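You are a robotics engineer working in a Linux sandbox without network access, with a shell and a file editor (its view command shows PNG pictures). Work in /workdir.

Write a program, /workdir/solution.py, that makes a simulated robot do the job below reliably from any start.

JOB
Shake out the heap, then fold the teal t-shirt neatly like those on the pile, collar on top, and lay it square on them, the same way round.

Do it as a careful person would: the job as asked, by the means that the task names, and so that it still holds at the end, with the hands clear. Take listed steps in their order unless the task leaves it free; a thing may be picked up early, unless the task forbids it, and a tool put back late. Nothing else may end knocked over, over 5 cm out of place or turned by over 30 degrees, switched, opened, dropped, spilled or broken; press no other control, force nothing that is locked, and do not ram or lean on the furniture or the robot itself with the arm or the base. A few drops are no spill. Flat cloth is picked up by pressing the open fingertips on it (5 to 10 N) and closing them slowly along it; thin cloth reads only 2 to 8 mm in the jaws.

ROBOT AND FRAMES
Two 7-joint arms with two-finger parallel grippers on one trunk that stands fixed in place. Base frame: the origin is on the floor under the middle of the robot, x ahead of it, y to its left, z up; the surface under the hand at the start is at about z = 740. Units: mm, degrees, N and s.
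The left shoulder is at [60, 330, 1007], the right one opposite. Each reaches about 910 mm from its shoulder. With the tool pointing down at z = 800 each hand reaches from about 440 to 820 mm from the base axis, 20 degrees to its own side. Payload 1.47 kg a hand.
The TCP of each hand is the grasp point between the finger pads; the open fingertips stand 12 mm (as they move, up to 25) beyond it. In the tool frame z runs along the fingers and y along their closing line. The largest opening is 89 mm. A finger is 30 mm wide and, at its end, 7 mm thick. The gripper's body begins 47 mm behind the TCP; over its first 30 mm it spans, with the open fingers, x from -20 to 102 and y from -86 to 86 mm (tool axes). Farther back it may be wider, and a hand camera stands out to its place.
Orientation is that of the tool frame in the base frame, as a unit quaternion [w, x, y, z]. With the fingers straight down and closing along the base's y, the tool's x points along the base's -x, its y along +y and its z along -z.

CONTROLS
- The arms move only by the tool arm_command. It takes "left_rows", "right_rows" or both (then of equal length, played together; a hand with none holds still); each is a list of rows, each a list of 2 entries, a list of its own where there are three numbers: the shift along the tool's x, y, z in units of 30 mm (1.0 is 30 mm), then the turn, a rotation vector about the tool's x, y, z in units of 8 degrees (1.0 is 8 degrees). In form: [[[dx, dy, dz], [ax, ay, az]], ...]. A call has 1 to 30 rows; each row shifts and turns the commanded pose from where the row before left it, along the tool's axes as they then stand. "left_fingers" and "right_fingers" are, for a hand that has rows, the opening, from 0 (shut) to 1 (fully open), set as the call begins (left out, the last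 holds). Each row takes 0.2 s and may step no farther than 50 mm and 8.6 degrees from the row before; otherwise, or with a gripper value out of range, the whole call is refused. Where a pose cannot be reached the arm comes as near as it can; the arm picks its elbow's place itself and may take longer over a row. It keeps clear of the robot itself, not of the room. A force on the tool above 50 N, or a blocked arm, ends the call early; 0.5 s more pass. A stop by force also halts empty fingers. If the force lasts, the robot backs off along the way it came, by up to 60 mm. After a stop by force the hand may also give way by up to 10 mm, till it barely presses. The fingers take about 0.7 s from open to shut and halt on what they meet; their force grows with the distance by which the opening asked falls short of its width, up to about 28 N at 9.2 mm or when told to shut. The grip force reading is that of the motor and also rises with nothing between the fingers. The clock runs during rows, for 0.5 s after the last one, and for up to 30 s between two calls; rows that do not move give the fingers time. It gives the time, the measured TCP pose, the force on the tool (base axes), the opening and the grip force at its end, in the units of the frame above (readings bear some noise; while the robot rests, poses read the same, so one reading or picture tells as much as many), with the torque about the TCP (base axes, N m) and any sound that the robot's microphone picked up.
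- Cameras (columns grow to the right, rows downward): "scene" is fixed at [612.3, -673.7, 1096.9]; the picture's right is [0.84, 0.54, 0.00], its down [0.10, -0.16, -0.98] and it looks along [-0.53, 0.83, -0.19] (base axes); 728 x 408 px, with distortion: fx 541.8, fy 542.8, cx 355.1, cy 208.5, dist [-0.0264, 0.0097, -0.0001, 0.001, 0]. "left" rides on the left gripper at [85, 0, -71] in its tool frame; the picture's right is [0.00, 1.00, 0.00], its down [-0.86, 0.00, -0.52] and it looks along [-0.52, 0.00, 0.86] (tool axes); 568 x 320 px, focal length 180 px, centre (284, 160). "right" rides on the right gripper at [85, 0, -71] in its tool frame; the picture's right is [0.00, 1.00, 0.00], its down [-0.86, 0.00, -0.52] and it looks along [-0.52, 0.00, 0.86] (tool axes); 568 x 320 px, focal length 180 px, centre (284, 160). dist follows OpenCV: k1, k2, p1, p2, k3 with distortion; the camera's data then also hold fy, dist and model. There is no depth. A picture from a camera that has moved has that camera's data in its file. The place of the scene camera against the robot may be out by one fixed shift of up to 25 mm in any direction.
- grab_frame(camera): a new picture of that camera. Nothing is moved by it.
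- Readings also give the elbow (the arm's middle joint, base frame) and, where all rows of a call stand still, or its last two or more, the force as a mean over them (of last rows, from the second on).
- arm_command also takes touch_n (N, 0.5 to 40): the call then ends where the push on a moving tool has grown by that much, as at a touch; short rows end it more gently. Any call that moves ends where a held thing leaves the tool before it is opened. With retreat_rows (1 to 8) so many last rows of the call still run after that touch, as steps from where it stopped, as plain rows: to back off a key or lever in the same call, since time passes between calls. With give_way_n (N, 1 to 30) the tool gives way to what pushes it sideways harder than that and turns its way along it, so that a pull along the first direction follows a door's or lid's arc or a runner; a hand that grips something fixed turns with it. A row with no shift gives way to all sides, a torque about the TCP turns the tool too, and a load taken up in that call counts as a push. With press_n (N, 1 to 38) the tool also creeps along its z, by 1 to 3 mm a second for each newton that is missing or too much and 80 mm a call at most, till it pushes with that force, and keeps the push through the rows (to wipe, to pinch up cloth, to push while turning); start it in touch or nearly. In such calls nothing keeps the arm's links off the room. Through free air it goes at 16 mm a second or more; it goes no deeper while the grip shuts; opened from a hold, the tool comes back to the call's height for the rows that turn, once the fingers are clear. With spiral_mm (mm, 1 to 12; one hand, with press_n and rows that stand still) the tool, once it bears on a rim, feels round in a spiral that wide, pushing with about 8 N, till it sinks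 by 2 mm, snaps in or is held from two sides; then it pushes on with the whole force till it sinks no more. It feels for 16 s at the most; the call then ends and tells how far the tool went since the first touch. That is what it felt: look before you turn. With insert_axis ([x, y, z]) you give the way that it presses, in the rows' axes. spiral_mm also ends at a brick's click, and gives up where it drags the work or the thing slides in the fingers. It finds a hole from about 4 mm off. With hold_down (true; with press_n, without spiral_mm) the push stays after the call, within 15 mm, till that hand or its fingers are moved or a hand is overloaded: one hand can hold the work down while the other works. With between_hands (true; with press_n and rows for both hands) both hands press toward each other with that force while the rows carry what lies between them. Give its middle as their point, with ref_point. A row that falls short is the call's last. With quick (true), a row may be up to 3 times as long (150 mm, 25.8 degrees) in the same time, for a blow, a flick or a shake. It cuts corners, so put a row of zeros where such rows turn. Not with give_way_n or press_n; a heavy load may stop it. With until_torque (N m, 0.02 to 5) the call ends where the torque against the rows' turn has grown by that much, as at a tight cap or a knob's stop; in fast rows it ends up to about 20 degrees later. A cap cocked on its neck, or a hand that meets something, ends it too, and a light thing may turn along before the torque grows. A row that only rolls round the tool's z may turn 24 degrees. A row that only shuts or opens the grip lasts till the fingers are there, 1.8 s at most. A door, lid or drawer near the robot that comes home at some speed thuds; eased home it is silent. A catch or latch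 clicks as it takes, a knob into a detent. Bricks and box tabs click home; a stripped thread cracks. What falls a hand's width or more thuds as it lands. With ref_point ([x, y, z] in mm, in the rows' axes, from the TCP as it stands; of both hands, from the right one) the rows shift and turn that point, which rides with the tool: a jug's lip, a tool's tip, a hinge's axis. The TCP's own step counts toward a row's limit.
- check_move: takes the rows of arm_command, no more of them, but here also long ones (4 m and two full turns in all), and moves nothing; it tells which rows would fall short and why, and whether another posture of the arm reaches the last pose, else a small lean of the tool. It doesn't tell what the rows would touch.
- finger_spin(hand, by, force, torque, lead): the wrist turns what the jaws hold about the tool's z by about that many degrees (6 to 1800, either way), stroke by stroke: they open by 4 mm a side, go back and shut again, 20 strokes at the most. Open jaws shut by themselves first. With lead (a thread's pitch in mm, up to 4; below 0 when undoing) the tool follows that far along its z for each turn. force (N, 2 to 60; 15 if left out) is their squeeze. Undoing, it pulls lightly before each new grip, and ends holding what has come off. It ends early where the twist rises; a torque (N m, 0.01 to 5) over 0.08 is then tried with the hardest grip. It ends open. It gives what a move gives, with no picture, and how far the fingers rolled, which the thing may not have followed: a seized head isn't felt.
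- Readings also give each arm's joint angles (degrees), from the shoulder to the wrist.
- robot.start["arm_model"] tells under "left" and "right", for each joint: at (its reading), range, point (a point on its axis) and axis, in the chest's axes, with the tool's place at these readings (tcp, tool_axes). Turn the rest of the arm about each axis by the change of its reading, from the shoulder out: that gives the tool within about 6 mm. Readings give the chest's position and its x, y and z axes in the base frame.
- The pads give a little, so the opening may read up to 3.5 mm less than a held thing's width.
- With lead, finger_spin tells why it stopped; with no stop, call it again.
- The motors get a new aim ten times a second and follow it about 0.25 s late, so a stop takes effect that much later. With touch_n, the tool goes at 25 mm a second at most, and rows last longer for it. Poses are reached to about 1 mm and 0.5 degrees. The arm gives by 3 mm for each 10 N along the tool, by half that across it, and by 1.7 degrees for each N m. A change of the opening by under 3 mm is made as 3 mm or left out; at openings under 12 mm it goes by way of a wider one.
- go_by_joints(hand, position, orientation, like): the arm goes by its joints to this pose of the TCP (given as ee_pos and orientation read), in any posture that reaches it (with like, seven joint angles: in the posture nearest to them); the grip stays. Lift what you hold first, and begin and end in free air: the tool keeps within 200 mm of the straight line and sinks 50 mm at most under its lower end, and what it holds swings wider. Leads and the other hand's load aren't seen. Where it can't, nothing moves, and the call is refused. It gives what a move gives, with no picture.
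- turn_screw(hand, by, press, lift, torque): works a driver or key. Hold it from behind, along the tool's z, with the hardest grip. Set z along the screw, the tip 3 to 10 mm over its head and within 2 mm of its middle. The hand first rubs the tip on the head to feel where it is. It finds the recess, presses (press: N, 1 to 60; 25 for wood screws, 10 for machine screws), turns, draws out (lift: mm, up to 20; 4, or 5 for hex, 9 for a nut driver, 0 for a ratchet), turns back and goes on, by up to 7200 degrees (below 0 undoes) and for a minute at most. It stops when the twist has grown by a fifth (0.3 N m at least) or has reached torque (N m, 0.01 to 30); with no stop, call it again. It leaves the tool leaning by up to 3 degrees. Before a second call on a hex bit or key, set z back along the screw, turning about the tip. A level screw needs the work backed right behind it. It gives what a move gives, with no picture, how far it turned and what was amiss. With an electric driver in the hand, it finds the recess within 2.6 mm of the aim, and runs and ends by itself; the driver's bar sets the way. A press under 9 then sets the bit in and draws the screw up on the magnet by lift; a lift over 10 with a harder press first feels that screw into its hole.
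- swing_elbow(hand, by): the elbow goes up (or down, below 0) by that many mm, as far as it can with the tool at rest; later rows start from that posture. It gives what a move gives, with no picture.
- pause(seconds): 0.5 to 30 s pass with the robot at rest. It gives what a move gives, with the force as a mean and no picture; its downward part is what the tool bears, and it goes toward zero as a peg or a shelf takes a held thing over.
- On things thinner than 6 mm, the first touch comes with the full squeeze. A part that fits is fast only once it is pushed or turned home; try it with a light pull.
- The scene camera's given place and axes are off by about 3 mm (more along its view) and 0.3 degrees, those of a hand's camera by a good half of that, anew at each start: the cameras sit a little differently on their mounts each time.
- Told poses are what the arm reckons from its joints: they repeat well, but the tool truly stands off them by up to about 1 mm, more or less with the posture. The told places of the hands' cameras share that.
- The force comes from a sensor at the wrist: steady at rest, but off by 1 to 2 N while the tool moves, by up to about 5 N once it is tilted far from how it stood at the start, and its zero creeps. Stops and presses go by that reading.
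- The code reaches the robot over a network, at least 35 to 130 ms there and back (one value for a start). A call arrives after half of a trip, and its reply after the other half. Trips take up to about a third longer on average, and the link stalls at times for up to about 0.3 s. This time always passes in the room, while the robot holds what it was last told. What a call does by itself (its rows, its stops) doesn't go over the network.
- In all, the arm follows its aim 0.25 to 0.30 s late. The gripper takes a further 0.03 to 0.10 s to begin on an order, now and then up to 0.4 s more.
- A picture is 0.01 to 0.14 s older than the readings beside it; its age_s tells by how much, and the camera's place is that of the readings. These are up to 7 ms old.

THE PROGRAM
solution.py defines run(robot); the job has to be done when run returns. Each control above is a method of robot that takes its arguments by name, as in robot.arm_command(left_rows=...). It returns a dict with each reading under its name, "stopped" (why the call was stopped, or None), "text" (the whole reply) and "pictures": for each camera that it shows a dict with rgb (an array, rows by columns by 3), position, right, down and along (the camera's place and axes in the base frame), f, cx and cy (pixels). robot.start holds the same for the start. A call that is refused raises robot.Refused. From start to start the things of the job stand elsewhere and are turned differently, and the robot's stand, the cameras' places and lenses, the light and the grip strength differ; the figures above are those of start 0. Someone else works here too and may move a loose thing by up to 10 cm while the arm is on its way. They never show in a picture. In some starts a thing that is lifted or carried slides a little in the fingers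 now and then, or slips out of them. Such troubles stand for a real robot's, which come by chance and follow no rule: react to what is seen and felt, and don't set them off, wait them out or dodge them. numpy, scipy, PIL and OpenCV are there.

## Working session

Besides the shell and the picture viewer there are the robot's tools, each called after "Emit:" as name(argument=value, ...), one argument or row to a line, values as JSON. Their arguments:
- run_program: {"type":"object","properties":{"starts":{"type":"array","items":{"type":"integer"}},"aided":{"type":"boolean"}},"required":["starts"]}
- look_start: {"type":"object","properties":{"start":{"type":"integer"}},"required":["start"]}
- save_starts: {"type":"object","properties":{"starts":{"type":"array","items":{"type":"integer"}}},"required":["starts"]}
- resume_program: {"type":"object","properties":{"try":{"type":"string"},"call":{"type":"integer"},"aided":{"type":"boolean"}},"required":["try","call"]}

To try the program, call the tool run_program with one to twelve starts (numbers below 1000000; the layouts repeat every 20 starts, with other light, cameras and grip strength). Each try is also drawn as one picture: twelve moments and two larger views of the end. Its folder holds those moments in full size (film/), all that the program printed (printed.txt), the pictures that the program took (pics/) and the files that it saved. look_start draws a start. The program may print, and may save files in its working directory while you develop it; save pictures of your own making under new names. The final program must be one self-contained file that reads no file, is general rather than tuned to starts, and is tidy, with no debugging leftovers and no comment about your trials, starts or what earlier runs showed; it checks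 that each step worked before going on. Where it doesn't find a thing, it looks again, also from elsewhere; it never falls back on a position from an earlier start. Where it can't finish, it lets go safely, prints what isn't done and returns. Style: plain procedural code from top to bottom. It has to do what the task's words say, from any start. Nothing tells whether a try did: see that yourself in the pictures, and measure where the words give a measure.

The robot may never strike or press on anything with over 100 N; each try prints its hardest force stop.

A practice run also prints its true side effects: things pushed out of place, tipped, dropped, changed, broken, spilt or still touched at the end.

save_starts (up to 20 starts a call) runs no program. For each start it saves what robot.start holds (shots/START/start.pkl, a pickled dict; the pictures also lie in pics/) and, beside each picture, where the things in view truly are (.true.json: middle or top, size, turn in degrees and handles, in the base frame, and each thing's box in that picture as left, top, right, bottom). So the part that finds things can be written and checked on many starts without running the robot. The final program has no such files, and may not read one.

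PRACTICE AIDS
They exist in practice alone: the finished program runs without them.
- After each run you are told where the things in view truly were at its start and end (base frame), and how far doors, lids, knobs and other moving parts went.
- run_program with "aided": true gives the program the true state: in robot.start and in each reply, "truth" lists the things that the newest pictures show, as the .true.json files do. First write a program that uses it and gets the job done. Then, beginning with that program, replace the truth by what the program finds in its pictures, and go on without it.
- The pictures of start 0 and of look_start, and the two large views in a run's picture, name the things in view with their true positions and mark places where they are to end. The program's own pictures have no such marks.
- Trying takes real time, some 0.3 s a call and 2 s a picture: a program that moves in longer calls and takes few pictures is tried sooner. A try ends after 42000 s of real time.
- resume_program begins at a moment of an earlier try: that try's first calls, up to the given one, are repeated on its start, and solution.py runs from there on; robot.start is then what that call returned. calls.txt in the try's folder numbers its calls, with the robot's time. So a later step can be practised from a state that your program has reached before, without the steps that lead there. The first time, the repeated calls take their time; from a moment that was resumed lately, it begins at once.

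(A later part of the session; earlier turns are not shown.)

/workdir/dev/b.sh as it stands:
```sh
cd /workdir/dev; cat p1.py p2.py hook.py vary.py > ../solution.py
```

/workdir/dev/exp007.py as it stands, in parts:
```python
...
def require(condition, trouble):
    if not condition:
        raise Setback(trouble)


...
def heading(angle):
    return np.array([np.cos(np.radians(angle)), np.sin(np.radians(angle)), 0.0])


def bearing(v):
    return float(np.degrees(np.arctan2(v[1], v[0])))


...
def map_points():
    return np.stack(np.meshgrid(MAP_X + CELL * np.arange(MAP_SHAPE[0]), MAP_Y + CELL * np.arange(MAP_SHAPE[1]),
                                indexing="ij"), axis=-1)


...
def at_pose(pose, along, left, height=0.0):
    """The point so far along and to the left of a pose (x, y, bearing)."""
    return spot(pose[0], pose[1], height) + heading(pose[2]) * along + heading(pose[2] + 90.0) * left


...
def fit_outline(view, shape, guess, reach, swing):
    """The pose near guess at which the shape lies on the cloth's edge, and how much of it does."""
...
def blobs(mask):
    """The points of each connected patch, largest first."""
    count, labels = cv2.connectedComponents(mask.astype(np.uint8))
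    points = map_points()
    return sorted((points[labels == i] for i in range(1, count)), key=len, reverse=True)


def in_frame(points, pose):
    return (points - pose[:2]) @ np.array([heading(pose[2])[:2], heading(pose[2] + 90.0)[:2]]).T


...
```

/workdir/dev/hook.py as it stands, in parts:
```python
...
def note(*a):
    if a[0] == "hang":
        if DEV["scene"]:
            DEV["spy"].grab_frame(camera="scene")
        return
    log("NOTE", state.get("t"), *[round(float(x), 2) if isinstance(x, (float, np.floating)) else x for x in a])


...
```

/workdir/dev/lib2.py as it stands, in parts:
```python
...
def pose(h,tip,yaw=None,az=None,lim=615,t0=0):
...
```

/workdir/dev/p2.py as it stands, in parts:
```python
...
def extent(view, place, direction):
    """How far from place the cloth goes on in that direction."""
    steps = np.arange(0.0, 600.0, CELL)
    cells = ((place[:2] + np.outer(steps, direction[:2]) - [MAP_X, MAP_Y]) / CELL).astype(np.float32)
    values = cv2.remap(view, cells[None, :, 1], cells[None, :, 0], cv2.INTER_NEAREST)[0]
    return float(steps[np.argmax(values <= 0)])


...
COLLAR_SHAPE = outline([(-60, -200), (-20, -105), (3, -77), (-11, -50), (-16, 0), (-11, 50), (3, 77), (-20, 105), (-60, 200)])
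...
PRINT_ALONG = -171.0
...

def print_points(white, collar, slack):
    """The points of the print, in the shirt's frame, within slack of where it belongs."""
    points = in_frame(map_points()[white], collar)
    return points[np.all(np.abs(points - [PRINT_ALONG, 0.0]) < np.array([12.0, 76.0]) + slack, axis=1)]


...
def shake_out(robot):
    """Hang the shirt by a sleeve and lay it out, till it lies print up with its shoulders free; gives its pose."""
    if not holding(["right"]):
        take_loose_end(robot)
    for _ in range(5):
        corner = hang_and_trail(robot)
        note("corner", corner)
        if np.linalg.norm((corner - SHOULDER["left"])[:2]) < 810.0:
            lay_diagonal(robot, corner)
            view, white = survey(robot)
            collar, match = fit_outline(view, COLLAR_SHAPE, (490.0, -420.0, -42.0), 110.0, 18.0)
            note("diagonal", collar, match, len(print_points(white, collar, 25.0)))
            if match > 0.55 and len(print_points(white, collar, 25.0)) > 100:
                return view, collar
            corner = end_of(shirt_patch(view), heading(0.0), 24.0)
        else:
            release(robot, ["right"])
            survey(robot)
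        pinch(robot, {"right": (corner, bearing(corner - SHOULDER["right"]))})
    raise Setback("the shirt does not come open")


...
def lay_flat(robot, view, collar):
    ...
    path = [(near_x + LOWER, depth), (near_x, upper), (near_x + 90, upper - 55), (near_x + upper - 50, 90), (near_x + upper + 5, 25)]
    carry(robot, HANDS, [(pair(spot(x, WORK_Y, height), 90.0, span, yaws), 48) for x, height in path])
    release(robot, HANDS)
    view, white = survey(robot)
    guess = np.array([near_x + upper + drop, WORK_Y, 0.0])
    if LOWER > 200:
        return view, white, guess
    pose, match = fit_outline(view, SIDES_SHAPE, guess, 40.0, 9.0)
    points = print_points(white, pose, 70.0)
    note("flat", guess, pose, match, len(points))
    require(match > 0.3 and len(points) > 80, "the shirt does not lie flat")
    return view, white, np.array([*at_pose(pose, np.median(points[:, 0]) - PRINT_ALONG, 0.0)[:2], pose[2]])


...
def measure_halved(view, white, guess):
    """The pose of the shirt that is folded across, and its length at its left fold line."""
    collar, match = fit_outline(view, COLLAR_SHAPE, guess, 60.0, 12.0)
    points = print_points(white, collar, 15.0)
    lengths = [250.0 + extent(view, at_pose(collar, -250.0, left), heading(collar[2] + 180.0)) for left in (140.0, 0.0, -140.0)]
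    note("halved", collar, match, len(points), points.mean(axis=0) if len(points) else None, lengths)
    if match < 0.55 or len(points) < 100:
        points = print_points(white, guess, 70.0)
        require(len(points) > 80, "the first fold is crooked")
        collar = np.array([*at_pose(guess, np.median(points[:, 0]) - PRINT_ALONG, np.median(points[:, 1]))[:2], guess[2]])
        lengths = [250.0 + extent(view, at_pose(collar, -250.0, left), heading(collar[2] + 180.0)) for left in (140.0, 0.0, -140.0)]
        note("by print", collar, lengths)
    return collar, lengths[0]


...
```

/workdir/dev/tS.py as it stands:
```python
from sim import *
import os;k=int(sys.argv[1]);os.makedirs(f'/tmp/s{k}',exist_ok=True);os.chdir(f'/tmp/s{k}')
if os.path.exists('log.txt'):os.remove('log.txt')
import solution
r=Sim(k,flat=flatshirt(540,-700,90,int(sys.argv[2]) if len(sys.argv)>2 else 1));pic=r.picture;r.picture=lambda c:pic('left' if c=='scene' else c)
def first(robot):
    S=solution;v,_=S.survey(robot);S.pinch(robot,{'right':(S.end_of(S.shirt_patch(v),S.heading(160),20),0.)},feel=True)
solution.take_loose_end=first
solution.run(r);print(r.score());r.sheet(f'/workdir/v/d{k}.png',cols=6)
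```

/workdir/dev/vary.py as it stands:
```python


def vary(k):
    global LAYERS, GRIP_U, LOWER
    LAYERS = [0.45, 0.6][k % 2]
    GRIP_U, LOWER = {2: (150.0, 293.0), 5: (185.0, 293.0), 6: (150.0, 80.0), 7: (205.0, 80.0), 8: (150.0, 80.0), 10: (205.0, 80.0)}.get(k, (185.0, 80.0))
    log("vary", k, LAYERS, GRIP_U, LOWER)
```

View /workdir/v/d9.png

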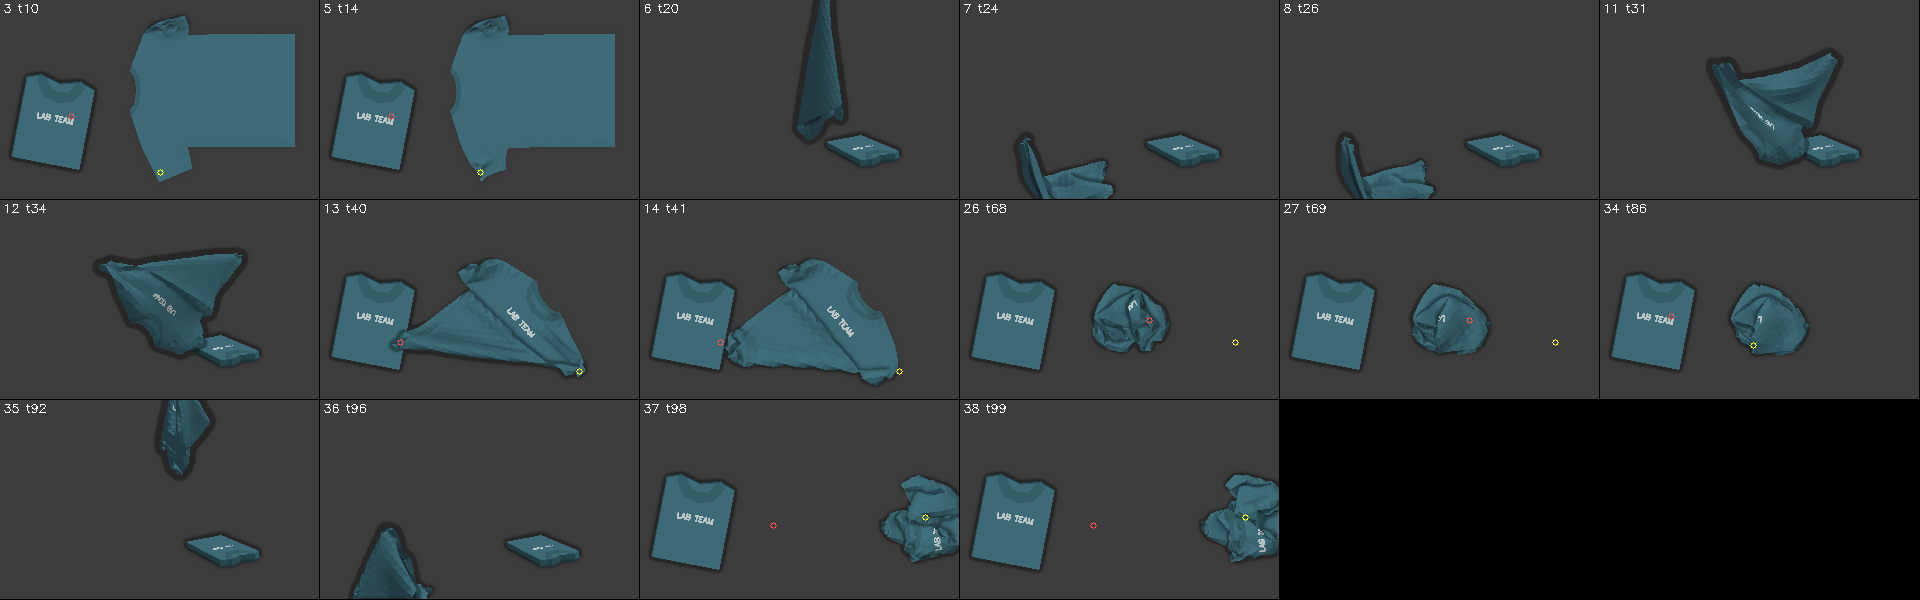

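```bash
cd /workdir/dev; cat cloth.py | head -120; cut -c1-170 /tmp/s9/log.txt | sed -n 1,60p
```

```text
"""Local stand-in for the cloth (mm, s, unit vertex mass)."""
import numpy as np,cv2
from scipy.spatial import Delaunay
from jit import jit
def outline(front):
    n=[(80,665),(70,632),(45,600),(0,588)] if front else [(80,665),(55,648),(28,642),(0,640)]
    return [(0,0),(228,0),(228,430),(312,412),(368,546),(228,615)]+n
def mesh(s=28):
    UV=[];side=[];T=[];key={}
    for f in (1,0):
        o=np.array(outline(f),float);o=np.vstack([o[1:],o[-2:0:-1]*[-1,1]]);B=[];seam=[]
        for a,b in zip(o,np.roll(o,-1,0)):
            n=max(1,int(round(np.linalg.norm(b-a)/s)))
            B+=[a+(b-a)*i/n for i in range(n)]
        B=np.array(B);poly=o.astype(np.float32)
        G=[(x+(j%2)*s/2,y) for j,y in enumerate(np.arange(s*.866,700,s*.866)) for x in np.arange(-15*s,15*s,s)]
        G=np.array([g for g in G if cv2.pointPolygonTest(poly,g,True)>s*.55]);P=np.vstack([B,G])
        t=Delaunay(P).simplices;cr=lambda t:(lambda a,b:a[:,0]*b[:,1]-a[:,1]*b[:,0])(P[t[:,1]]-P[t[:,0]],P[t[:,2]]-P[t[:,0]])
        t=t[[cv2.pointPolygonTest(poly,tuple(c),True)>1 for c in P[t].mean(1)]];t=t[np.abs(cr(t))>20]
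        for _ in range(8):
            S=np.zeros_like(P);N=np.zeros(len(P))
            for i in range(3):
                for j in(1,2):np.add.at(S,t[:,i],P[t[:,(i+j)%3]]);np.add.at(N,t[:,i],1)
            P[len(B):]=(S/N[:,None])[len(B):]
        t=np.where((cr(t)>0)[:,None]==bool(f),t,t[:,::-1]);ids=[]
        for i,p in enumerate(P):
            u,h=abs(p[0]),p[1];cuff=abs((u-312)*134-(h-412)*56)<5 and 413<h<545 and u>305
            sm=i<len(B) and not(h<1 and u<227) and not cuff and not(u<79.5 and h>500)
            k=(round(p[0]),round(p[1]),2 if sm else f)
            if k not in key:key[k]=len(UV);UV.append(p);side.append(k[2])
            ids.append(key[k])
        T.append(np.c_[np.array(ids)[t],np.full(len(t),f)])
    return np.array(UV),np.array(side),np.vstack(T)
UV,SIDE,TRI=mesh();N=len(UV);TRI=np.ascontiguousarray(TRI,np.int64)
ed={}
for a,b,c,f in TRI:
    for p,q,r in((a,b,c),(b,c,a),(c,a,b)):ed.setdefault((min(p,q),max(p,q)),[]).append((r,f))
E=np.array(list(ed),np.int64);E=np.ascontiguousarray(E[np.random.RandomState(0).permutation(len(E))]);EL=np.linalg.norm(UV[E[:,0]]-UV[E[:,1]],axis=1)
BI=[];BK=[]
def cot(o,a,b):
    a=UV[a]-UV[o];b=UV[b]-UV[o];return a@b/abs(a[0]*b[1]-a[1]*b[0])
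def area(o,a,b):
    a=UV[a]-UV[o];b=UV[b]-UV[o];return abs(a[0]*b[1]-a[1]*b[0])/2
for (p,q),v in ed.items():
    if len(v)==2 and v[0][1]==v[1][1]:
        r,s_=v[0][0],v[1][0];c1,c2,c3,c4=cot(p,q,r),cot(p,q,s_),cot(q,p,r),cot(q,p,s_)
        BI.append((p,q,r,s_));BK.append(np.array([c3+c4,c1+c2,-c1-c3,-c2-c4])*np.sqrt(3/(area(p,q,r)+area(p,q,s_))))
BI=np.array(BI,np.int64);BK=np.array(BK);MASS=.14/N
@jit
def forces(X:'V',Vv:'V',A:'V',n:'i',BI:'I',BK:'F',nb:'i',kb:'f',T:'I',nt:'i',drag:'f',damp:'f'):
    for i in range(n): A[i]=vec(0.0,0.0,-9810.0)-Vv[i]*damp
    for j in range(nb):
        k=j*4;a=BI[k];b=BI[k+1];c=BI[k+2];d=BI[k+3];wa=BK[k];wb=BK[k+1];wc=BK[k+2];wd=BK[k+3]
        f=((X[a]+Vv[a]*0.006)*wa+(X[b]+Vv[b]*0.006)*wb+(X[c]+Vv[c]*0.006)*wc+(X[d]+Vv[d]*0.006)*wd)*kb
        A[a]-=f*wa;A[b]-=f*wb;A[c]-=f*wc;A[d]-=f*wd
    for j in range(nt):
        a=T[j*4];b=T[j*4+1];c=T[j*4+2];m=cross(X[b]-X[a],X[c]-X[a]);m=m/sqrt(dot(m,m)+0.001)
        s=dot(m,Vv[a]+Vv[b]+Vv[c]);f=m*s*min(abs(s)*drag,3.0)
        A[a]-=f;A[b]-=f;A[c]-=f
@jit
def broad(X:'V',Vv:'V',n:'i',T:'I',nt:'i',E:'I',ne:'i',H:'I',NX:'I',LO:'V',HI:'V',K:'I',CNT:'I',h:'f',tt:'f'):
    nc=0;mg=h+2.5
    for i in range(8192):H[i]=-1
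    for i in range(n):
        p=X[i]*0.03;k=(int(X_(p))*1031+int(Y_(p))*33+int(Z_(p)))&8191;NX[i]=H[k];H[k]=i
    for t in range(nt):
        a=T[t*4];b=T[t*4+1];c=T[t*4+2];xa=X[a];e1=X[b]-xa;e2=X[c]-xa
        g=mg+min(sqrt(dot(Vv[a],Vv[a]))*tt,9.0)
        lo=min(min(xa,X[b]),X[c])-g;hi=max(max(xa,X[b]),X[c])+g
        m=cross(e1,e2);mm=dot(m,m)+0.000001;g1=cross(e2,m)/mm;g2=cross(m,e1)/mm;m=m/sqrt(mm)
        for ix in range(int(X_(lo)*0.03),int(X_(hi)*0.03)+1):
            for iy in range(int(Y_(lo)*0.03),int(Y_(hi)*0.03)+1):
                for iz in range(int(Z_(lo)*0.03),int(Z_(hi)*0.03)+1):
                    j=H[(ix*1031+iy*33+iz)&8191]
                    for _ in range(999):
                        if j<0:break
                        i=j;j=NX[j];r=X[i]-xa;u=dot(r,g1);v=dot(r,g2);s=min(min(u,v),1.0-u-v)
                        if s<-0.5 or i==a or i==b or i==c:continue
                        w=Vv[i]-Vv[a]*(1.0-u-v)-Vv[b]*u-Vv[c]*v;w=sqrt(dot(w,w))*tt
                        if abs(dot(r,m))<mg+w and s>-0.15-w*0.05 and nc<99000:
                            k=nc*4;K[k]=i;K[k+1]=a;K[k+2]=b;K[k+3]=c;nc+=1
    CNT[0]=nc
    for i in range(8192):H[i]=-1
    for t in range(ne):
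        a=E[t*2];b=E[t*2+1];xa=X[a];e1=X[b]-xa;p=xa+e1*0.5;aa=dot(e1,e1)
        g=mg*0.5+min(sqrt(dot(Vv[a],Vv[a]))*tt*0.5,4.0);hw=abs(e1)*0.5+g;LO[t]=p;HI[t]=hw
        lo=(p-hw-16.0)*0.03;hi=(p+hw+16.0)*0.03
        for ix in range(int(X_(lo)),int(X_(hi))+1):
            for iy in range(int(Y_(lo)),int(Y_(hi))+1):
                for iz in range(int(Z_(lo)),int(Z_(hi))+1):
                    j=H[(ix*1031+iy*33+iz)&8191]
                    for _ in range(999):
                        if j<0:break
                        i=j;j=NX[j];r=max(abs(LO[i]-p)-HI[i]-hw,0.0)
                        if dot(r,r)>0.0:continue
                        c=E[i*2];q=E[i*2+1]
                        if c==a or c==b or q==a or q==b:continue
                        e2=X[q]-X[c];r=xa-X[c];ee=dot(e2,e2);bb=dot(e1,e2);cc=dot(e1,r);ff=dot(e2,r);s=1.0/(aa*ee-bb*bb+1.0)
                        u=(bb*ff-cc*ee)*s;v=(aa*ff-bb*cc)*s;s=min(min(u,v),1.0-max(u,v))
                        if s<-0.4:continue
                        r=r+e1*u-e2*v;w=Vv[a]*(1.0-u)+Vv[b]*u-Vv[c]*(1.0-v)-Vv[q]*v;w=sqrt(dot(w,w))*tt
                        if sqrt(dot(r,r))<mg+w and s>-0.03-w*0.05 and nc<99000:
                            k=nc*4;K[k]=a;K[k+1]=b;K[k+2]=c;K[k+3]=q;nc+=1
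        p=p*0.03;k=(int(X_(p))*1031+int(Y_(p))*33+int(Z_(p)))&8191;NX[t]=H[k];H[k]=t
    CNT[1]=nc
@jit
def detect(X:'V',Vv:'V',K:'I',CNT:'I',CI:'I',CW:'F',CN:'V',h:'f',tt:'f'):
    nc=0;mg=h+0.8
    for t in range(CNT[0]):
        k=t*4;i=K[k];a=K[k+1];b=K[k+2];c=K[k+3];xa=X[a];e1=X[b]-xa;e2=X[c]-xa;r=X[i]-xa
        aa=dot(e1,e1);bb=dot(e1,e2);ee=dot(e2,e2);cc=dot(e1,r);ff=dot(e2,r);s=1.0/(aa*ee-bb*bb+0.01);u=(ee*cc-bb*ff)*s;v=(aa*ff-bb*cc)*s
        if min(min(u,v),1.0-u-v)<-0.12:continue
        u=max(u,0.0);v=max(v,0.0);s=1.0/max(u+v,1.0);u=u*s;v=v*s;w=1.0-u-v
        r=r-e1*u-e2*v;d=sqrt(dot(r,r))+0.000001;r=r/d
        if d+min(dot(Vv[i]-Vv[a]*w-Vv[b]*u-Vv[c]*v,r),0.0)*tt<mg and nc<59000:
            k=nc*4;CI[k]=i;CI[k+1]=a;CI[k+2]=b;CI[k+3]=c;CW[k]=1.0;CW[k+1]=-w;CW[k+2]=-u;CW[k+3]=-v;CN[nc]=r;nc+=1
    for t in range(CNT[0],CNT[1]):
        k=t*4;a=K[k];b=K[k+1];c=K[k+2];q=K[k+3];xa=X[a];e1=X[b]-xa;aa=dot(e1,e1)
        e2=X[q]-X[c];r=xa-X[c];ee=dot(e2,e2);bb=dot(e1,e2);cc=dot(e1,r);ff=dot(e2,r);s=1.0/(aa*ee-bb*bb+1.0)
        u=(bb*ff-cc*ee)*s;v=(aa*ff-bb*cc)*s
vary 9 0.6 185.0 80.0
#1 t=3.6 w=0 survey/go_to_lookout n=0 
     l [434.0, 192.2, 1233.8] err [0. 0. 0.] F [0.0, 0.0, 0.0] op 89.0 J [20, -21, 0, 98, 0, 88, 20] ey 349
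     r [453.6, -453.4, 1035.1] err [0. 0. 0.] F [0.0, 0.0, 0.0] op 89.0 J [-80, -23, 53, 119, 19, 77, 146] ey -237
#2 t=7.2 w=0 survey/go_to_lookout n=0 
     l [434.0, 192.2, 1233.8] err [0. 0. 0.] F [0.0, 0.0, 0.0] op 89.0 J [20, -21, 0, 98, 0, 88, 20] ey 349
     r [452.8, -330.0, 1248.5] err [0. 0. 0.] F [0.0, 0.0, 0.0] op 89.0 J [0, -22, 0, 97, 0, 88, 0] ey -330
#3 pic left
#4 pic right
NOTE 7.2 pile [420.3 265.4 -11.2] 0.92
#5 t=9.8 w=2 first/pinch n=7 
     r [208.2, -162.9, 815.4] err [-0.  0.  0.] F [0.0, 0.0, 0.0] op 40.050000000000004 J [15, -18, 27, 160, 20, 58, 10] ey -319
#6 t=12.6 w=2 first/pinch n=4 
     r [208.3, -163.0, 768.4] err [ 0. -0.  0.] F [0.0, 0.0, 0.0] op 40.050000000000004 J [14, -7, 29, 161, 18, 46, 12] ey -303
#7 t=13.8 w=2 first/pinch n=1 
     r [208.3, -163.0, 768.4] err [0. 0. 0.] F [0.4, -0.4, 0.4] op 4.0 J [14, -7, 29, 161, 18, 46, 12] ey -303
#8 t=20.1 w=7 shake_out/hang_and_trail n=23 
     r [410.0, -84.1, 1642.8] err [-0. -0.  0.] F [-0.0, -0.0, -1.4] op 4.0 J [3, -16, 19, 61, 18, 51, -8] ey -315
#9 pic scene
#10 t=24.2 w=10 shake_out/hang_and_trail n=15 
     l [397.4, -55.1, 1089.3] err [ 0. -0. -0.] F [0.0, 0.0, 0.0] op 89.0 J [47, -15, -5, 125, 32, 43, -56] ey 351
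     r [430.0, -659.9, 1054.6] err [0. 0. 0.] F [-0.0, 0.1, -0.4] op 4.0 J [-24, 3, -19, 99, 1, 78, -1] ey -372
#11 pic left
NOTE 24.2 corner [ 277.3 -211.8  740. ]
#12 t=26.3 w=11 lay_diagonal/pinch n=5 
     l [277.3, -211.8, 786.6] err [ 0. -0.  0.] F [0.0, 0.0, 0.0] op 40.050000000000004 J [59, 35, 10, 100, -8, 46, 14] ey 145
#13 t=27.6 w=12 lay_diagonal/pinch n=2 
     l [277.2, -211.7, 764.7] err [-0.  0.  0.] F [0.0, 0.0, 0.0] op 40.050000000000004 J [59, 37, 10, 100, -9, 43, 14] ey 137
#14 t=28.8 w=13 lay_diagonal/pinch n=1 
     l [277.2, -211.8, 764.6] err [ 0. -0. -0.] F [0.2, 0.0, 0.7] op 4.0 J [59, 37, 10, 100, -9, 43, 14] ey 137
#15 t=31.5 w=15 shake_out/lay_diagonal n=9 
     l [549.9, 124.3, 1322.0] err [ 0.  0. -0.] F [-0.0, -0.6, -0.7] op 4.0 J [32, 4, -10, 61, 1, 88, -38] ey 299
     r [550.1, -516.3, 1322.2] err [-0. -0. -0.] F [0.0, 0.6, -0.6] op 4.0 J [-12, 4, -10, 61, 1, 90, 24] ey -354
#16 t=34.3 w=17 lay_diagonal/tauten n=10 force changed
     l [549.9, 182.0, 1322.1] err [ -0. -37.   0.] F [0.0, -3.7, -0.8] op 4.0 J [28, 0, -13, 66, 3, 88, -44] ey 316
     r [550.1, -574.1, 1322.2] err [ 0. 37. -0.] F [-0.0, 3.6, -0.6] op 4.0 J [-18, 11, -13, 52, 6, 92, 16] ey -374
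NOTE 34.3 span 737.61
#17 t=39.8 w=19 shake_out/lay_diagonal n=23 
     l [330.5, 156.8, 868.7] err [-0. -0. -0.] F [-0.1, -1.5, -0.6] op 4.0 J [38, -9, -6, 142, 0, 62, -27] ey 329
     r [215.0, -557.6, 786.6] err [-0.  0.  0.] F [0.5, 1.6, -0.1] op 4.0 J [-32, -16, -28, 168, -17, 28, 1] ey -331
#18 t=41.0 w=20 lay_diagonal/release n=1 
     l [330.5, 156.8, 868.7] err [0. 0. 0.] F [-0.0, -0.0, -0.0] op 26.7 J [38, -9, -6, 142, 0, 62, -27] ey 329
     r [215.0, -557.6, 786.6] err [0. 0. 0.] F [0.0, 0.0, -0.0] op 26.7 J [-32, -16, -28, 168, -17, 28, 1] ey -331
#19 t=42.5 w=20 shake_out/survey n=3 
     l [330.5, 156.8, 998.7] err [0. 0. 0.] F [-0.0, -0.0, -0.0] op 26.7 J [39, -17, -6, 128, -1, 85, -26] ey 357
     r [215.0, -557.6, 916.6] err [0. 0. 0.] F [0.0, 0.0, -0.0] op 26.7 J [-33, -40, -22, 157, -16, 61, 3] ey -265
#20 t=43.7 w=20 shake_out/survey n=1 
     l [330.5, 156.8, 998.7] err [ 0. -0.  0.] F [-0.0, -0.0, -0.0] op 89.0 J [39, -17, -6, 128, -1, 85, -26] ey 357
     r [215.0, -557.6, 916.6] err [0. 0. 0.] F [0.0, 0.0, -0.0] op 89.0 J [-33, -40, -22, 157, -16, 61, 3] ey -265
#21 t=47.3 w=20 survey/go_to_lookout n=0 
     l [434.0, 192.2, 1233.8] err [0. 0. 0.] F [-0.0, -0.0, -0.0] op 89.0 J [20, -21, 0, 98, 0, 88, 20] ey 349
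     r [215.0, -557.6, 916.6] err [0. 0. 0.] F [0.0, 0.0, -0.0] op 89.0 J [-33, -40, -22, 157, -16, 61, 3] ey -265
#22 t=50.9 w=20 survey/go_to_lookout n=0 
     l [434.0, 192.2, 1233.8] err [0. 0. 0.] F [-0.0, -0.0, -0.0] op 89.0 J [20, -21, 0, 98, 0, 88, 20] ey 349
     r [452.8, -330.0, 1248.5] err [0. 0. 0.] F [0.0, 0.0, -0.0] op 89.0 J [0, -22, 0, 97, 0, 88, 0] ey -330
#23 pic left
#24 pic right
NOTE 50.9 pile [420.3 265.4 -11.2] 0.86
NOTE 50.9 diagonal [ 382. -518.  -63.] 0.64 154
#25 t=53.7 w=20 lay_flat/pinch n=8 
```

```bash
cd /workdir/dev; grep -n "500\|505\|588\|LAB" cloth.py sim.py | cut -c1-220; python - <<'E'
s=open('cloth.py').read()
s=s.replace("n=[(80,665),(70,632),(45,600),(0,588)] if front else [(80,665),(55,648),(28,642),(0,640)]","n=[(80,665),(70,632),(45,600),(0,588)] if front else [(80,665),(55,653),(28,649),(0,647)]")
s=s.replace("[(0,0),(228,0),(228,430),(312,412),(368,546),(228,615)]+n","[(0,0),(228,0),(228,392),(283,373),(365,493),(200,604),(105,644)]+n")
s=s.replace("cuff=abs((u-312)*134-(h-412)*56)<5 and 413<h<545 and u>305","cuff=abs((u-283)*120-(h-373)*82)<5 and 374<h<492 and u>280")
open('cloth.py','w').write(s)
s=open('p2.py').read()
s=s.replace('''def print_points(white, collar, slack):
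    """The points of the print, in the shirt's frame, within slack of where it belongs."""
    points = in_frame(map_points()[white], collar)
    return points[np.all(np.abs(points - [PRINT_ALONG, 0.0]) < np.array([12.0, 76.0]) + slack, axis=1)]
''','''def pose_by_print(white, expected):
    """The shirt's pose as its print tells it, heading as nearly as expected as can be; None if no print shows."""
    words = blobs(cv2.dilate(white.astype(np.uint8), np.ones((9, 9), np.uint8)))
    if not words or len(words[0]) < 450:
        return None
    middle = words[0].mean(axis=0)
    line = np.linalg.svd(words[0] - middle, full_matrices=False)[2][0]
    turn = expected + (bearing(line) - expected) % 180.0 - 90.0
    return np.array([*(middle - heading(turn)[:2] * PRINT_ALONG), turn])


def find_collar(view, white, expected):
    """The shirt's pose if its print is up and its collar and shoulders lie free, else None."""
    guess = pose_by_print(white, expected)
    if guess is None:
        note("collar", None)
        return None
    collar, match = fit_outline(view, COLLAR_SHAPE, guess, 20.0, 6.0)
    note("collar", guess, collar, match)
    return collar if match > 0.6 and abs(collar[2] - expected) < 30.0 else None
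''')
s=s.replace('''            collar, match = fit_outline(view, COLLAR_SHAPE, (490.0, -420.0, -42.0), 110.0, 18.0)
            note("diagonal", collar, match, len(print_points(white, collar, 25.0)))
            if match > 0.55 and len(print_points(white, collar, 25.0)) > 100:
''','''            collar = find_collar(view, white, -42.0)
            if collar is not None:
''')
s=s.replace('''    points = print_points(white, pose, 70.0)
    note("flat", guess, pose, match, len(points))
    require(match > 0.3 and len(points) > 80, "the shirt does not lie flat")
    return view, white, np.array([*at_pose(pose, np.median(points[:, 0]) - PRINT_ALONG, 0.0)[:2], pose[2]])
''','''    printed = pose_by_print(white, 0.0)
    note("flat", guess, pose, match, printed)
    require(match > 0.3 and printed is not None, "the shirt does not lie flat")
    return view, white, np.array([*at_pose(pose, in_frame(printed[:2], pose)[0], 0.0)[:2], pose[2]])
''')
a=s.index('    collar, match = fit_outline(view, COLLAR_SHAPE, guess, 60.0');b=s.index('    return collar, lengths[0]')
s=s[:a]+'''    collar = find_collar(view, white, 0.0)
    if collar is None:
        collar = pose_by_print(white, 0.0)
    require(collar is not None, "the first fold is crooked")
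    lengths = [250.0 + extent(view, at_pose(collar, -250.0, left), heading(collar[2] + 180.0)) for left in (140.0, 0.0, -140.0)]
    note("halved", guess, collar, lengths)
'''+s[b:]
open('p2.py','w').write(s)
E
sh b.sh; sed -n '/def render/,$p' cloth.py | cut -c1-200
```

```text
cloth.py:6:    n=[(80,665),(70,632),(45,600),(0,588)] if front else [(80,665),(55,648),(28,642),(0,640)]
cloth.py:28:            sm=i<len(B) and not(h<1 and u<227) and not cuff and not(u<79.5 and h>500)
cloth.py:179:        s.X=z4(N);s.X[:,0]=500+UV[:,0];s.X[:,1]=-UV[:,1];s.X[:,2]=745+np.array([-2,2,0])[SIDE];s.V=z4(N)
cloth.py:180:        s.B,s.mu,s.mug=B,mu,mug;s.PL=z4(3);s.PL[0,:3]=(5000,0,0);s.PL[1,0]=s.PL[2,1]=1;s.AI=np.zeros((0,3),np.int64);s.AW=np.zeros((0,3));s.AP=z4(0);s.nc=0
cloth.py:198:        m=np.zeros((700,820),np.uint8);cv2.putText(m,'LAB TEAM',(338,700-495),0,1.0,255,5);t[m[::-1]>0]=(190,200,200)
cloth.py:205:        top=pile[0,:3]+np.outer(o[:,1]-505,pile[1,:3])-np.outer(o[:,0],pile[2,:3]);top[:,2]=780;bot=top+[8,4,-40]
sim.py:27:    for i in range(700):c.step(p0+d*min(1,i/500))
sim.py:92:            a=S[h];out[h+' fix']=gap(a[6:],FIX)-10;out[h+' wall']=min(880-(a[:,0]+a[:,3]).max(),500-(a[:,1]+a[:,3]).max())-5
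sim.py:167:                e=np.array([1500.,-1100,1400]);a=np.array([480,-250,1130])-e;a/=np.linalg.norm(a);r=np.cross(a,[0,0,1]);r/=np.linalg.norm(r)
sim.py:176:        X=s.c.X;r=X[:,:3]-s.c.PL[0,:3];a=r@s.c.PL[1,:3];b=r@s.c.PL[2,:3];k=np.argmin(np.linalg.norm(C.UV-[0,588],axis=1)+(C.SIDE==0)*99);j=np.argmin(np.linalg.norm(C.UV-[0,500],axis=1)+(C.SIDE!=1)*99)
def render(X,cam,pile=None,w=568,h=320,ortho=None):
    V_=X[:,:3];T=TRI;uv=UV
    if pile is not None:
        o=np.array([(-137,321),(137,321),(137,642),(80,665),(0,642),(-80,665),(-137,642),(0,450)],float);n=len(V_)
        top=pile[0,:3]+np.outer(o[:,1]-505,pile[1,:3])-np.outer(o[:,0],pile[2,:3]);top[:,2]=780;bot=top+[8,4,-40]
        t=[(n+7,n+i,n+(i+1)%7,1) for i in range(7)]+[(n+i,n+8+i,n+(i+1)%7,0) for i in range(7)]+[(n+8+i,n+8+(i+1)%7,n+(i+1)%7,0) for i in range(7)]
        V_=np.vstack([V_,top,bot]);T=np.vstack([T,t]);uv=np.vstack([UV,o,o])
    Q=z4(len(V_))
    if ortho:
        x1,y1,s=ortho;Q[:,0]=(y1-V_[:,1])/s;Q[:,1]=(x1-V_[:,0])/s;Q[:,2]=V_[:,2];eye=np.array([0,0,1e6])
    else:
        eye=cam['position'];d=V_-eye;z=d@cam['along'];z=np.where(z>20,z,-1);Q[:,0]=cam['cx']+cam['f']*(d@cam['right'])/z;Q[:,1]=cam['cy']+cam['f']*(d@cam['down'])/z;Q[:,2]=1/z
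    ZB=np.zeros(w*h);ID=np.full(w*h,-1,np.int64);BC=z4(w*h);raster(Q,np.ascontiguousarray(T),len(T),w,h,ZB,ID,BC)
    fn=np.cross(V_[T[:,1]]-V_[T[:,0]],V_[T[:,2]]-V_[T[:,0]]);fn/=np.linalg.norm(fn,axis=1)[:,None]+1e-9
    k=np.nonzero(ID>=0)[0];t=T[ID[k]];b=BC[k,:3];p=(uv[t[:,:3]]*b[:,:,None]).sum(1);n=fn[ID[k]];P=(V_[t[:,:3]]*b[:,:,None]).sum(1)
    s=np.sign(((eye-P)*n).sum(1));hand=np.sign(fn[0,2]) if 0 else -1
    out=s*OUT>0;sh=.55+.5*np.clip((n*s[:,None])@np.array([.35,.3,.88]),0,1)
    im=np.ones((w*h,3),np.float32)*np.float32([62,61,62])
    im[k]=TEX[np.where(out|(ID[k]>=len(TRI)),t[:,3],0),np.clip(p[:,1],0,699).astype(int),np.clip(p[:,0]+410,0,819).astype(int)]*sh[:,None]
    Z=np.zeros(w*h);Z[k]=P[:,2]-740;Z=Z.reshape(h,w).astype(np.float32);ao=np.clip(cv2.GaussianBlur(Z,(0,0),2.5)-Z,0,6)/6
    return np.clip(im.reshape(h,w,3)*(1-.35*ao[...,None]),0,255).astype(np.uint8),ID.reshape(h,w)
OUT=1
if __name__=='__main__':
    import time
    c=Cloth();c.X[:,1]=-300-UV[:,0];c.X[:,0]=200+UV[:,1];print(N,len(TRI),len(E))
    t=time.time()
    for i in range(250):c.step(np.zeros((0,3)))
    print(time.time()-t,c.nc,np.abs(c.V).max(),c.X[:,2].max())
    ims=[render(c.X,None,None,400,300,(900,150,2.5))[0]]
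    c.AI,c.AW=c.under(np.array([700,-660,742]));c.AP=np.ascontiguousarray((c.X[c.AI]*c.AW[:,:,None]).sum(1));p0=c.AP[:,:3].copy();t=time.time()
    for i in range(1000):f=c.step(p0+np.array([-200,300,900])*min(1,i/600))
    print(time.time()-t,c.nc,np.abs(c.V).max(),np.ptp(c.X[:,2]),f.sum(0))
    cam=dict(position=np.array([1400.,-360,1250]),along=np.array([-1.,0,0]),right=np.array([0,1.,0]),down=np.array([0,0,-1.]),f=280,cx=200,cy=150)
    ims.append(render(c.X,cam,None,400,300)[0]);p0=c.AP[:,:3].copy();t=time.time()
    for i in range(1000):f=c.step(p0+np.array([0,-100,-850])*min(1,i/700))
    print(time.time()-t,c.nc,np.abs(c.V).max(),np.ptp(c.X[:,2]),f.sum(0))
    ims.append(render(c.X,None,None,400,300,(900,150,2.5))[0]);cv2.imwrite('/workdir/v/a.png',np.hstack(ims)[:,:,::-1])
```

```bash
cd /workdir/dev; python - <<'E'
s=open('cloth.py').read()
s=s.replace("o=np.array([(-137,321),(137,321),(137,642),(80,665),(0,642),(-80,665),(-137,642),(0,450)],float)","o=np.array([(-137,318),(137,318),(137,636),(80,663),(0,645),(-80,663),(-137,636),(0,450)],float)").replace("o[:,1]-505","o[:,1]-493").replace("(338,700-495)","(338,700-483)")
open('cloth.py','w').write(s)
E
rm -f /tmp/heap*.npy; timeout 550 python tS.py 0 -1 > /tmp/o0 2>&1 & timeout 550 python tS.py 9 -1 > /tmp/o9 2>&1; wait; cat /tmp/o0; cat /tmp/o9; grep -h "NOTE\|Error\|File" /tmp/s0/log.txt /tmp/s9/log.txt; python -c "
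import cv2,numpy as np
cv2.imwrite('../v/a.png',np.vstack([cv2.imread(f'../v/d{k}.png') for k in (0,9)]))"
```

```text
   !! call 5 right pinch layers [0, 2, 0, 2]
   pinch right layers [0, 2, 0, 2] uv [328. 489.]
   pinch left layers [1, 3, 2, 4] uv [[-210, 30], [-210, 60], [-180, 30], [-150, 30], [-120, 0], [-120, 30]]
   pinch left layers [2, 2, 2, 2] uv [-191.  578.]
   pinch right layers [2, 2, 2, 2] uv [185. 582.]
   pinch left layers [2, 2, 2, 2] uv [-201.  300.]
   pinch right layers [2, 2, 2, 2] uv [200. 300.]
   pinch left layers [4, 3, 4, 4] uv [[-180, 0], [-180, 30], [-180, 570], [-150, 0], [-150, 30], [-120, 0], [-120, 30], [-120, 540], [-120, 570]]
   pinch right layers [4, 4, 4, 4] uv [[-180, 240], [-180, 270], [-180, 300], [-180, 330], [-120, 240], [-120, 270], [-120, 300], [-120, 330]]
   !! call 45 {'right j6': -4} {'left': [4.0, 15.0, -7.0, 121.0, -10.0, 43.0, 22.0], 'right': [67.0, 36.0, -0.0, 113.0, -1.0, -11.0, -130.0]}
   !! call 47 {'right j6': -5} {'left': [14.0, 21.0, 2.0, 81.0, -1.0, 77.0, 34.0], 'right': [50.0, 2.0, 2.0, 111.0, -0.0, 53.0, -146.0]}
{'collar': -2, 'fold': 4, 'left': 60, 'right': 21, 'neck': 52, 'up': True, 'top': 49, 'low': -38}
   !! call 5 right pinch layers [0, 2, 0, 2]
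   pinch right layers [0, 2, 0, 2] uv [328. 488.]
   pinch left layers [2, 2, 2, 2] uv [-204.   22.]
   !! call 21 left pinch layers [2, 0, 2, 1]
   pinch left layers [2, 0, 2, 1] uv [-189.  577.]
   pinch right layers [2, 2, 2, 2] uv [186. 580.]
   pinch left layers [2, 2, 2, 2] uv [-200.  303.]
   pinch right layers [2, 2, 2, 2] uv [198. 295.]
   pinch left layers [4, 4, 4, 4] uv [[-210, 0], [-210, 30], [-210, 570], [-210, 600], [-180, 0], [-180, 30], [-180, 570], [-180, 600], [-150, 0], [-150, 30], [-120, 540], [-120, 570]]
   pinch right layers [4, 4, 4, 4] uv [[-180, 240], [-180, 270], [-180, 300], [-180, 330], [-120, 240], [-120, 270], [-120, 300], [-120, 330]]
   !! call 43 {'arm-arm': -24} {'left': [6.0, -0.0, -6.0, 61.0, -0.0, 100.0, -11.0], 'right': [66.0, 21.0, 8.0, 61.0, -5.0, 43.0, -96.0]}
   !! call 44 {'arm-arm': -28} {'left': [20.0, 1.0, 9.0, 99.0, -0.0, 80.0, 17.0], 'right': [61.0, -10.0, 6.0, 118.0, 2.0, 52.0, -102.0]}
   !! call 45 {'right j6': -6} {'left': [3.0, 13.0, -7.0, 125.0, 2.0, 43.0, -17.0], 'right': [69.0, 48.0, 1.0, 90.0, -9.0, 0.0, -90.0]}
   !! call 46 {'right j6': -6} {'left': [3.0, 13.0, -7.0, 125.0, 2.0, 43.0, -17.0], 'right': [69.0, 48.0, 1.0, 90.0, -9.0, 0.0, -90.0]}
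   !! call 47 {'right j6': -6} {'left': [17.0, -1.0, 6.0, 110.0, 0.0, 71.0, 11.0], 'right': [58.0, -3.0, 10.0, 123.0, 1.0, 33.0, -101.0]}
{'collar': -1, 'fold': 6, 'left': 63, 'right': 6, 'neck': 13, 'up': True, 'top': 48, 'low': -38}
NOTE 7.2 pile [507.1 242.1  18. ] 0.97
NOTE 24.1 corner [ 373.3 -212.9  740. ]
NOTE 33.2 span 685.52
NOTE 49.8 pile [507.1 244.1  18. ] 0.84
NOTE 49.8 collar [ 552.2 -403.3  -48.2] [ 548.2 -391.3  -47.4] 0.94
NOTE 76.3 pile [507.1 242.1  18. ] 0.97
NOTE 76.3 flat [ 790. -335.    0.] [ 758. -335.    0.] 0.86 [ 808.6 -340.6   -0.2]
NOTE 81.4 across [ 808.6 -335.     0. ] 393.0
NOTE 100.5 pile [507.1 242.1  18. ] 0.97
NOTE 100.5 collar [ 651.7 -340.4   -0.1] [ 645.7 -334.4   -0.1] 0.96
NOTE 100.5 halved [ 655. -335.    0.] [ 645.7 -334.4   -0.1] [364.0, 358.0, 361.0]
NOTE 127.2 laid [507.1 242.1  18. ]
NOTE 7.2 pile [429.  263.4 -11.2] 0.92
NOTE 24.1 corner [ 416.3 -203.6  740. ]
NOTE 34.2 span 737.61
NOTE 50.8 pile [429.  263.4 -11.2] 0.92
NOTE 50.8 collar [ 551.5 -449.2  -46.3] [ 551.5 -437.2  -45.6] 0.94
NOTE 77.4 pile [429.  263.4 -11.2] 0.92
NOTE 77.4 flat [ 790. -335.    0.] [ 802. -337.    0.] 0.87 [ 811.8 -336.     0.8]
NOTE 82.4 across [ 811.8 -337.     0. ] 390.0
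NOTE 101.5 pile [429.  263.4 -11.2] 0.92
NOTE 101.5 collar [ 651.4 -333.1    1.4] [ 645.4 -327.1    1.4] 0.89
NOTE 101.5 halved [ 655. -335.    0.] [ 645.4 -327.1    1.4] [364.0, 367.0, 358.0]
NOTE 128.3 laid [429.  263.4 -11.2]
```

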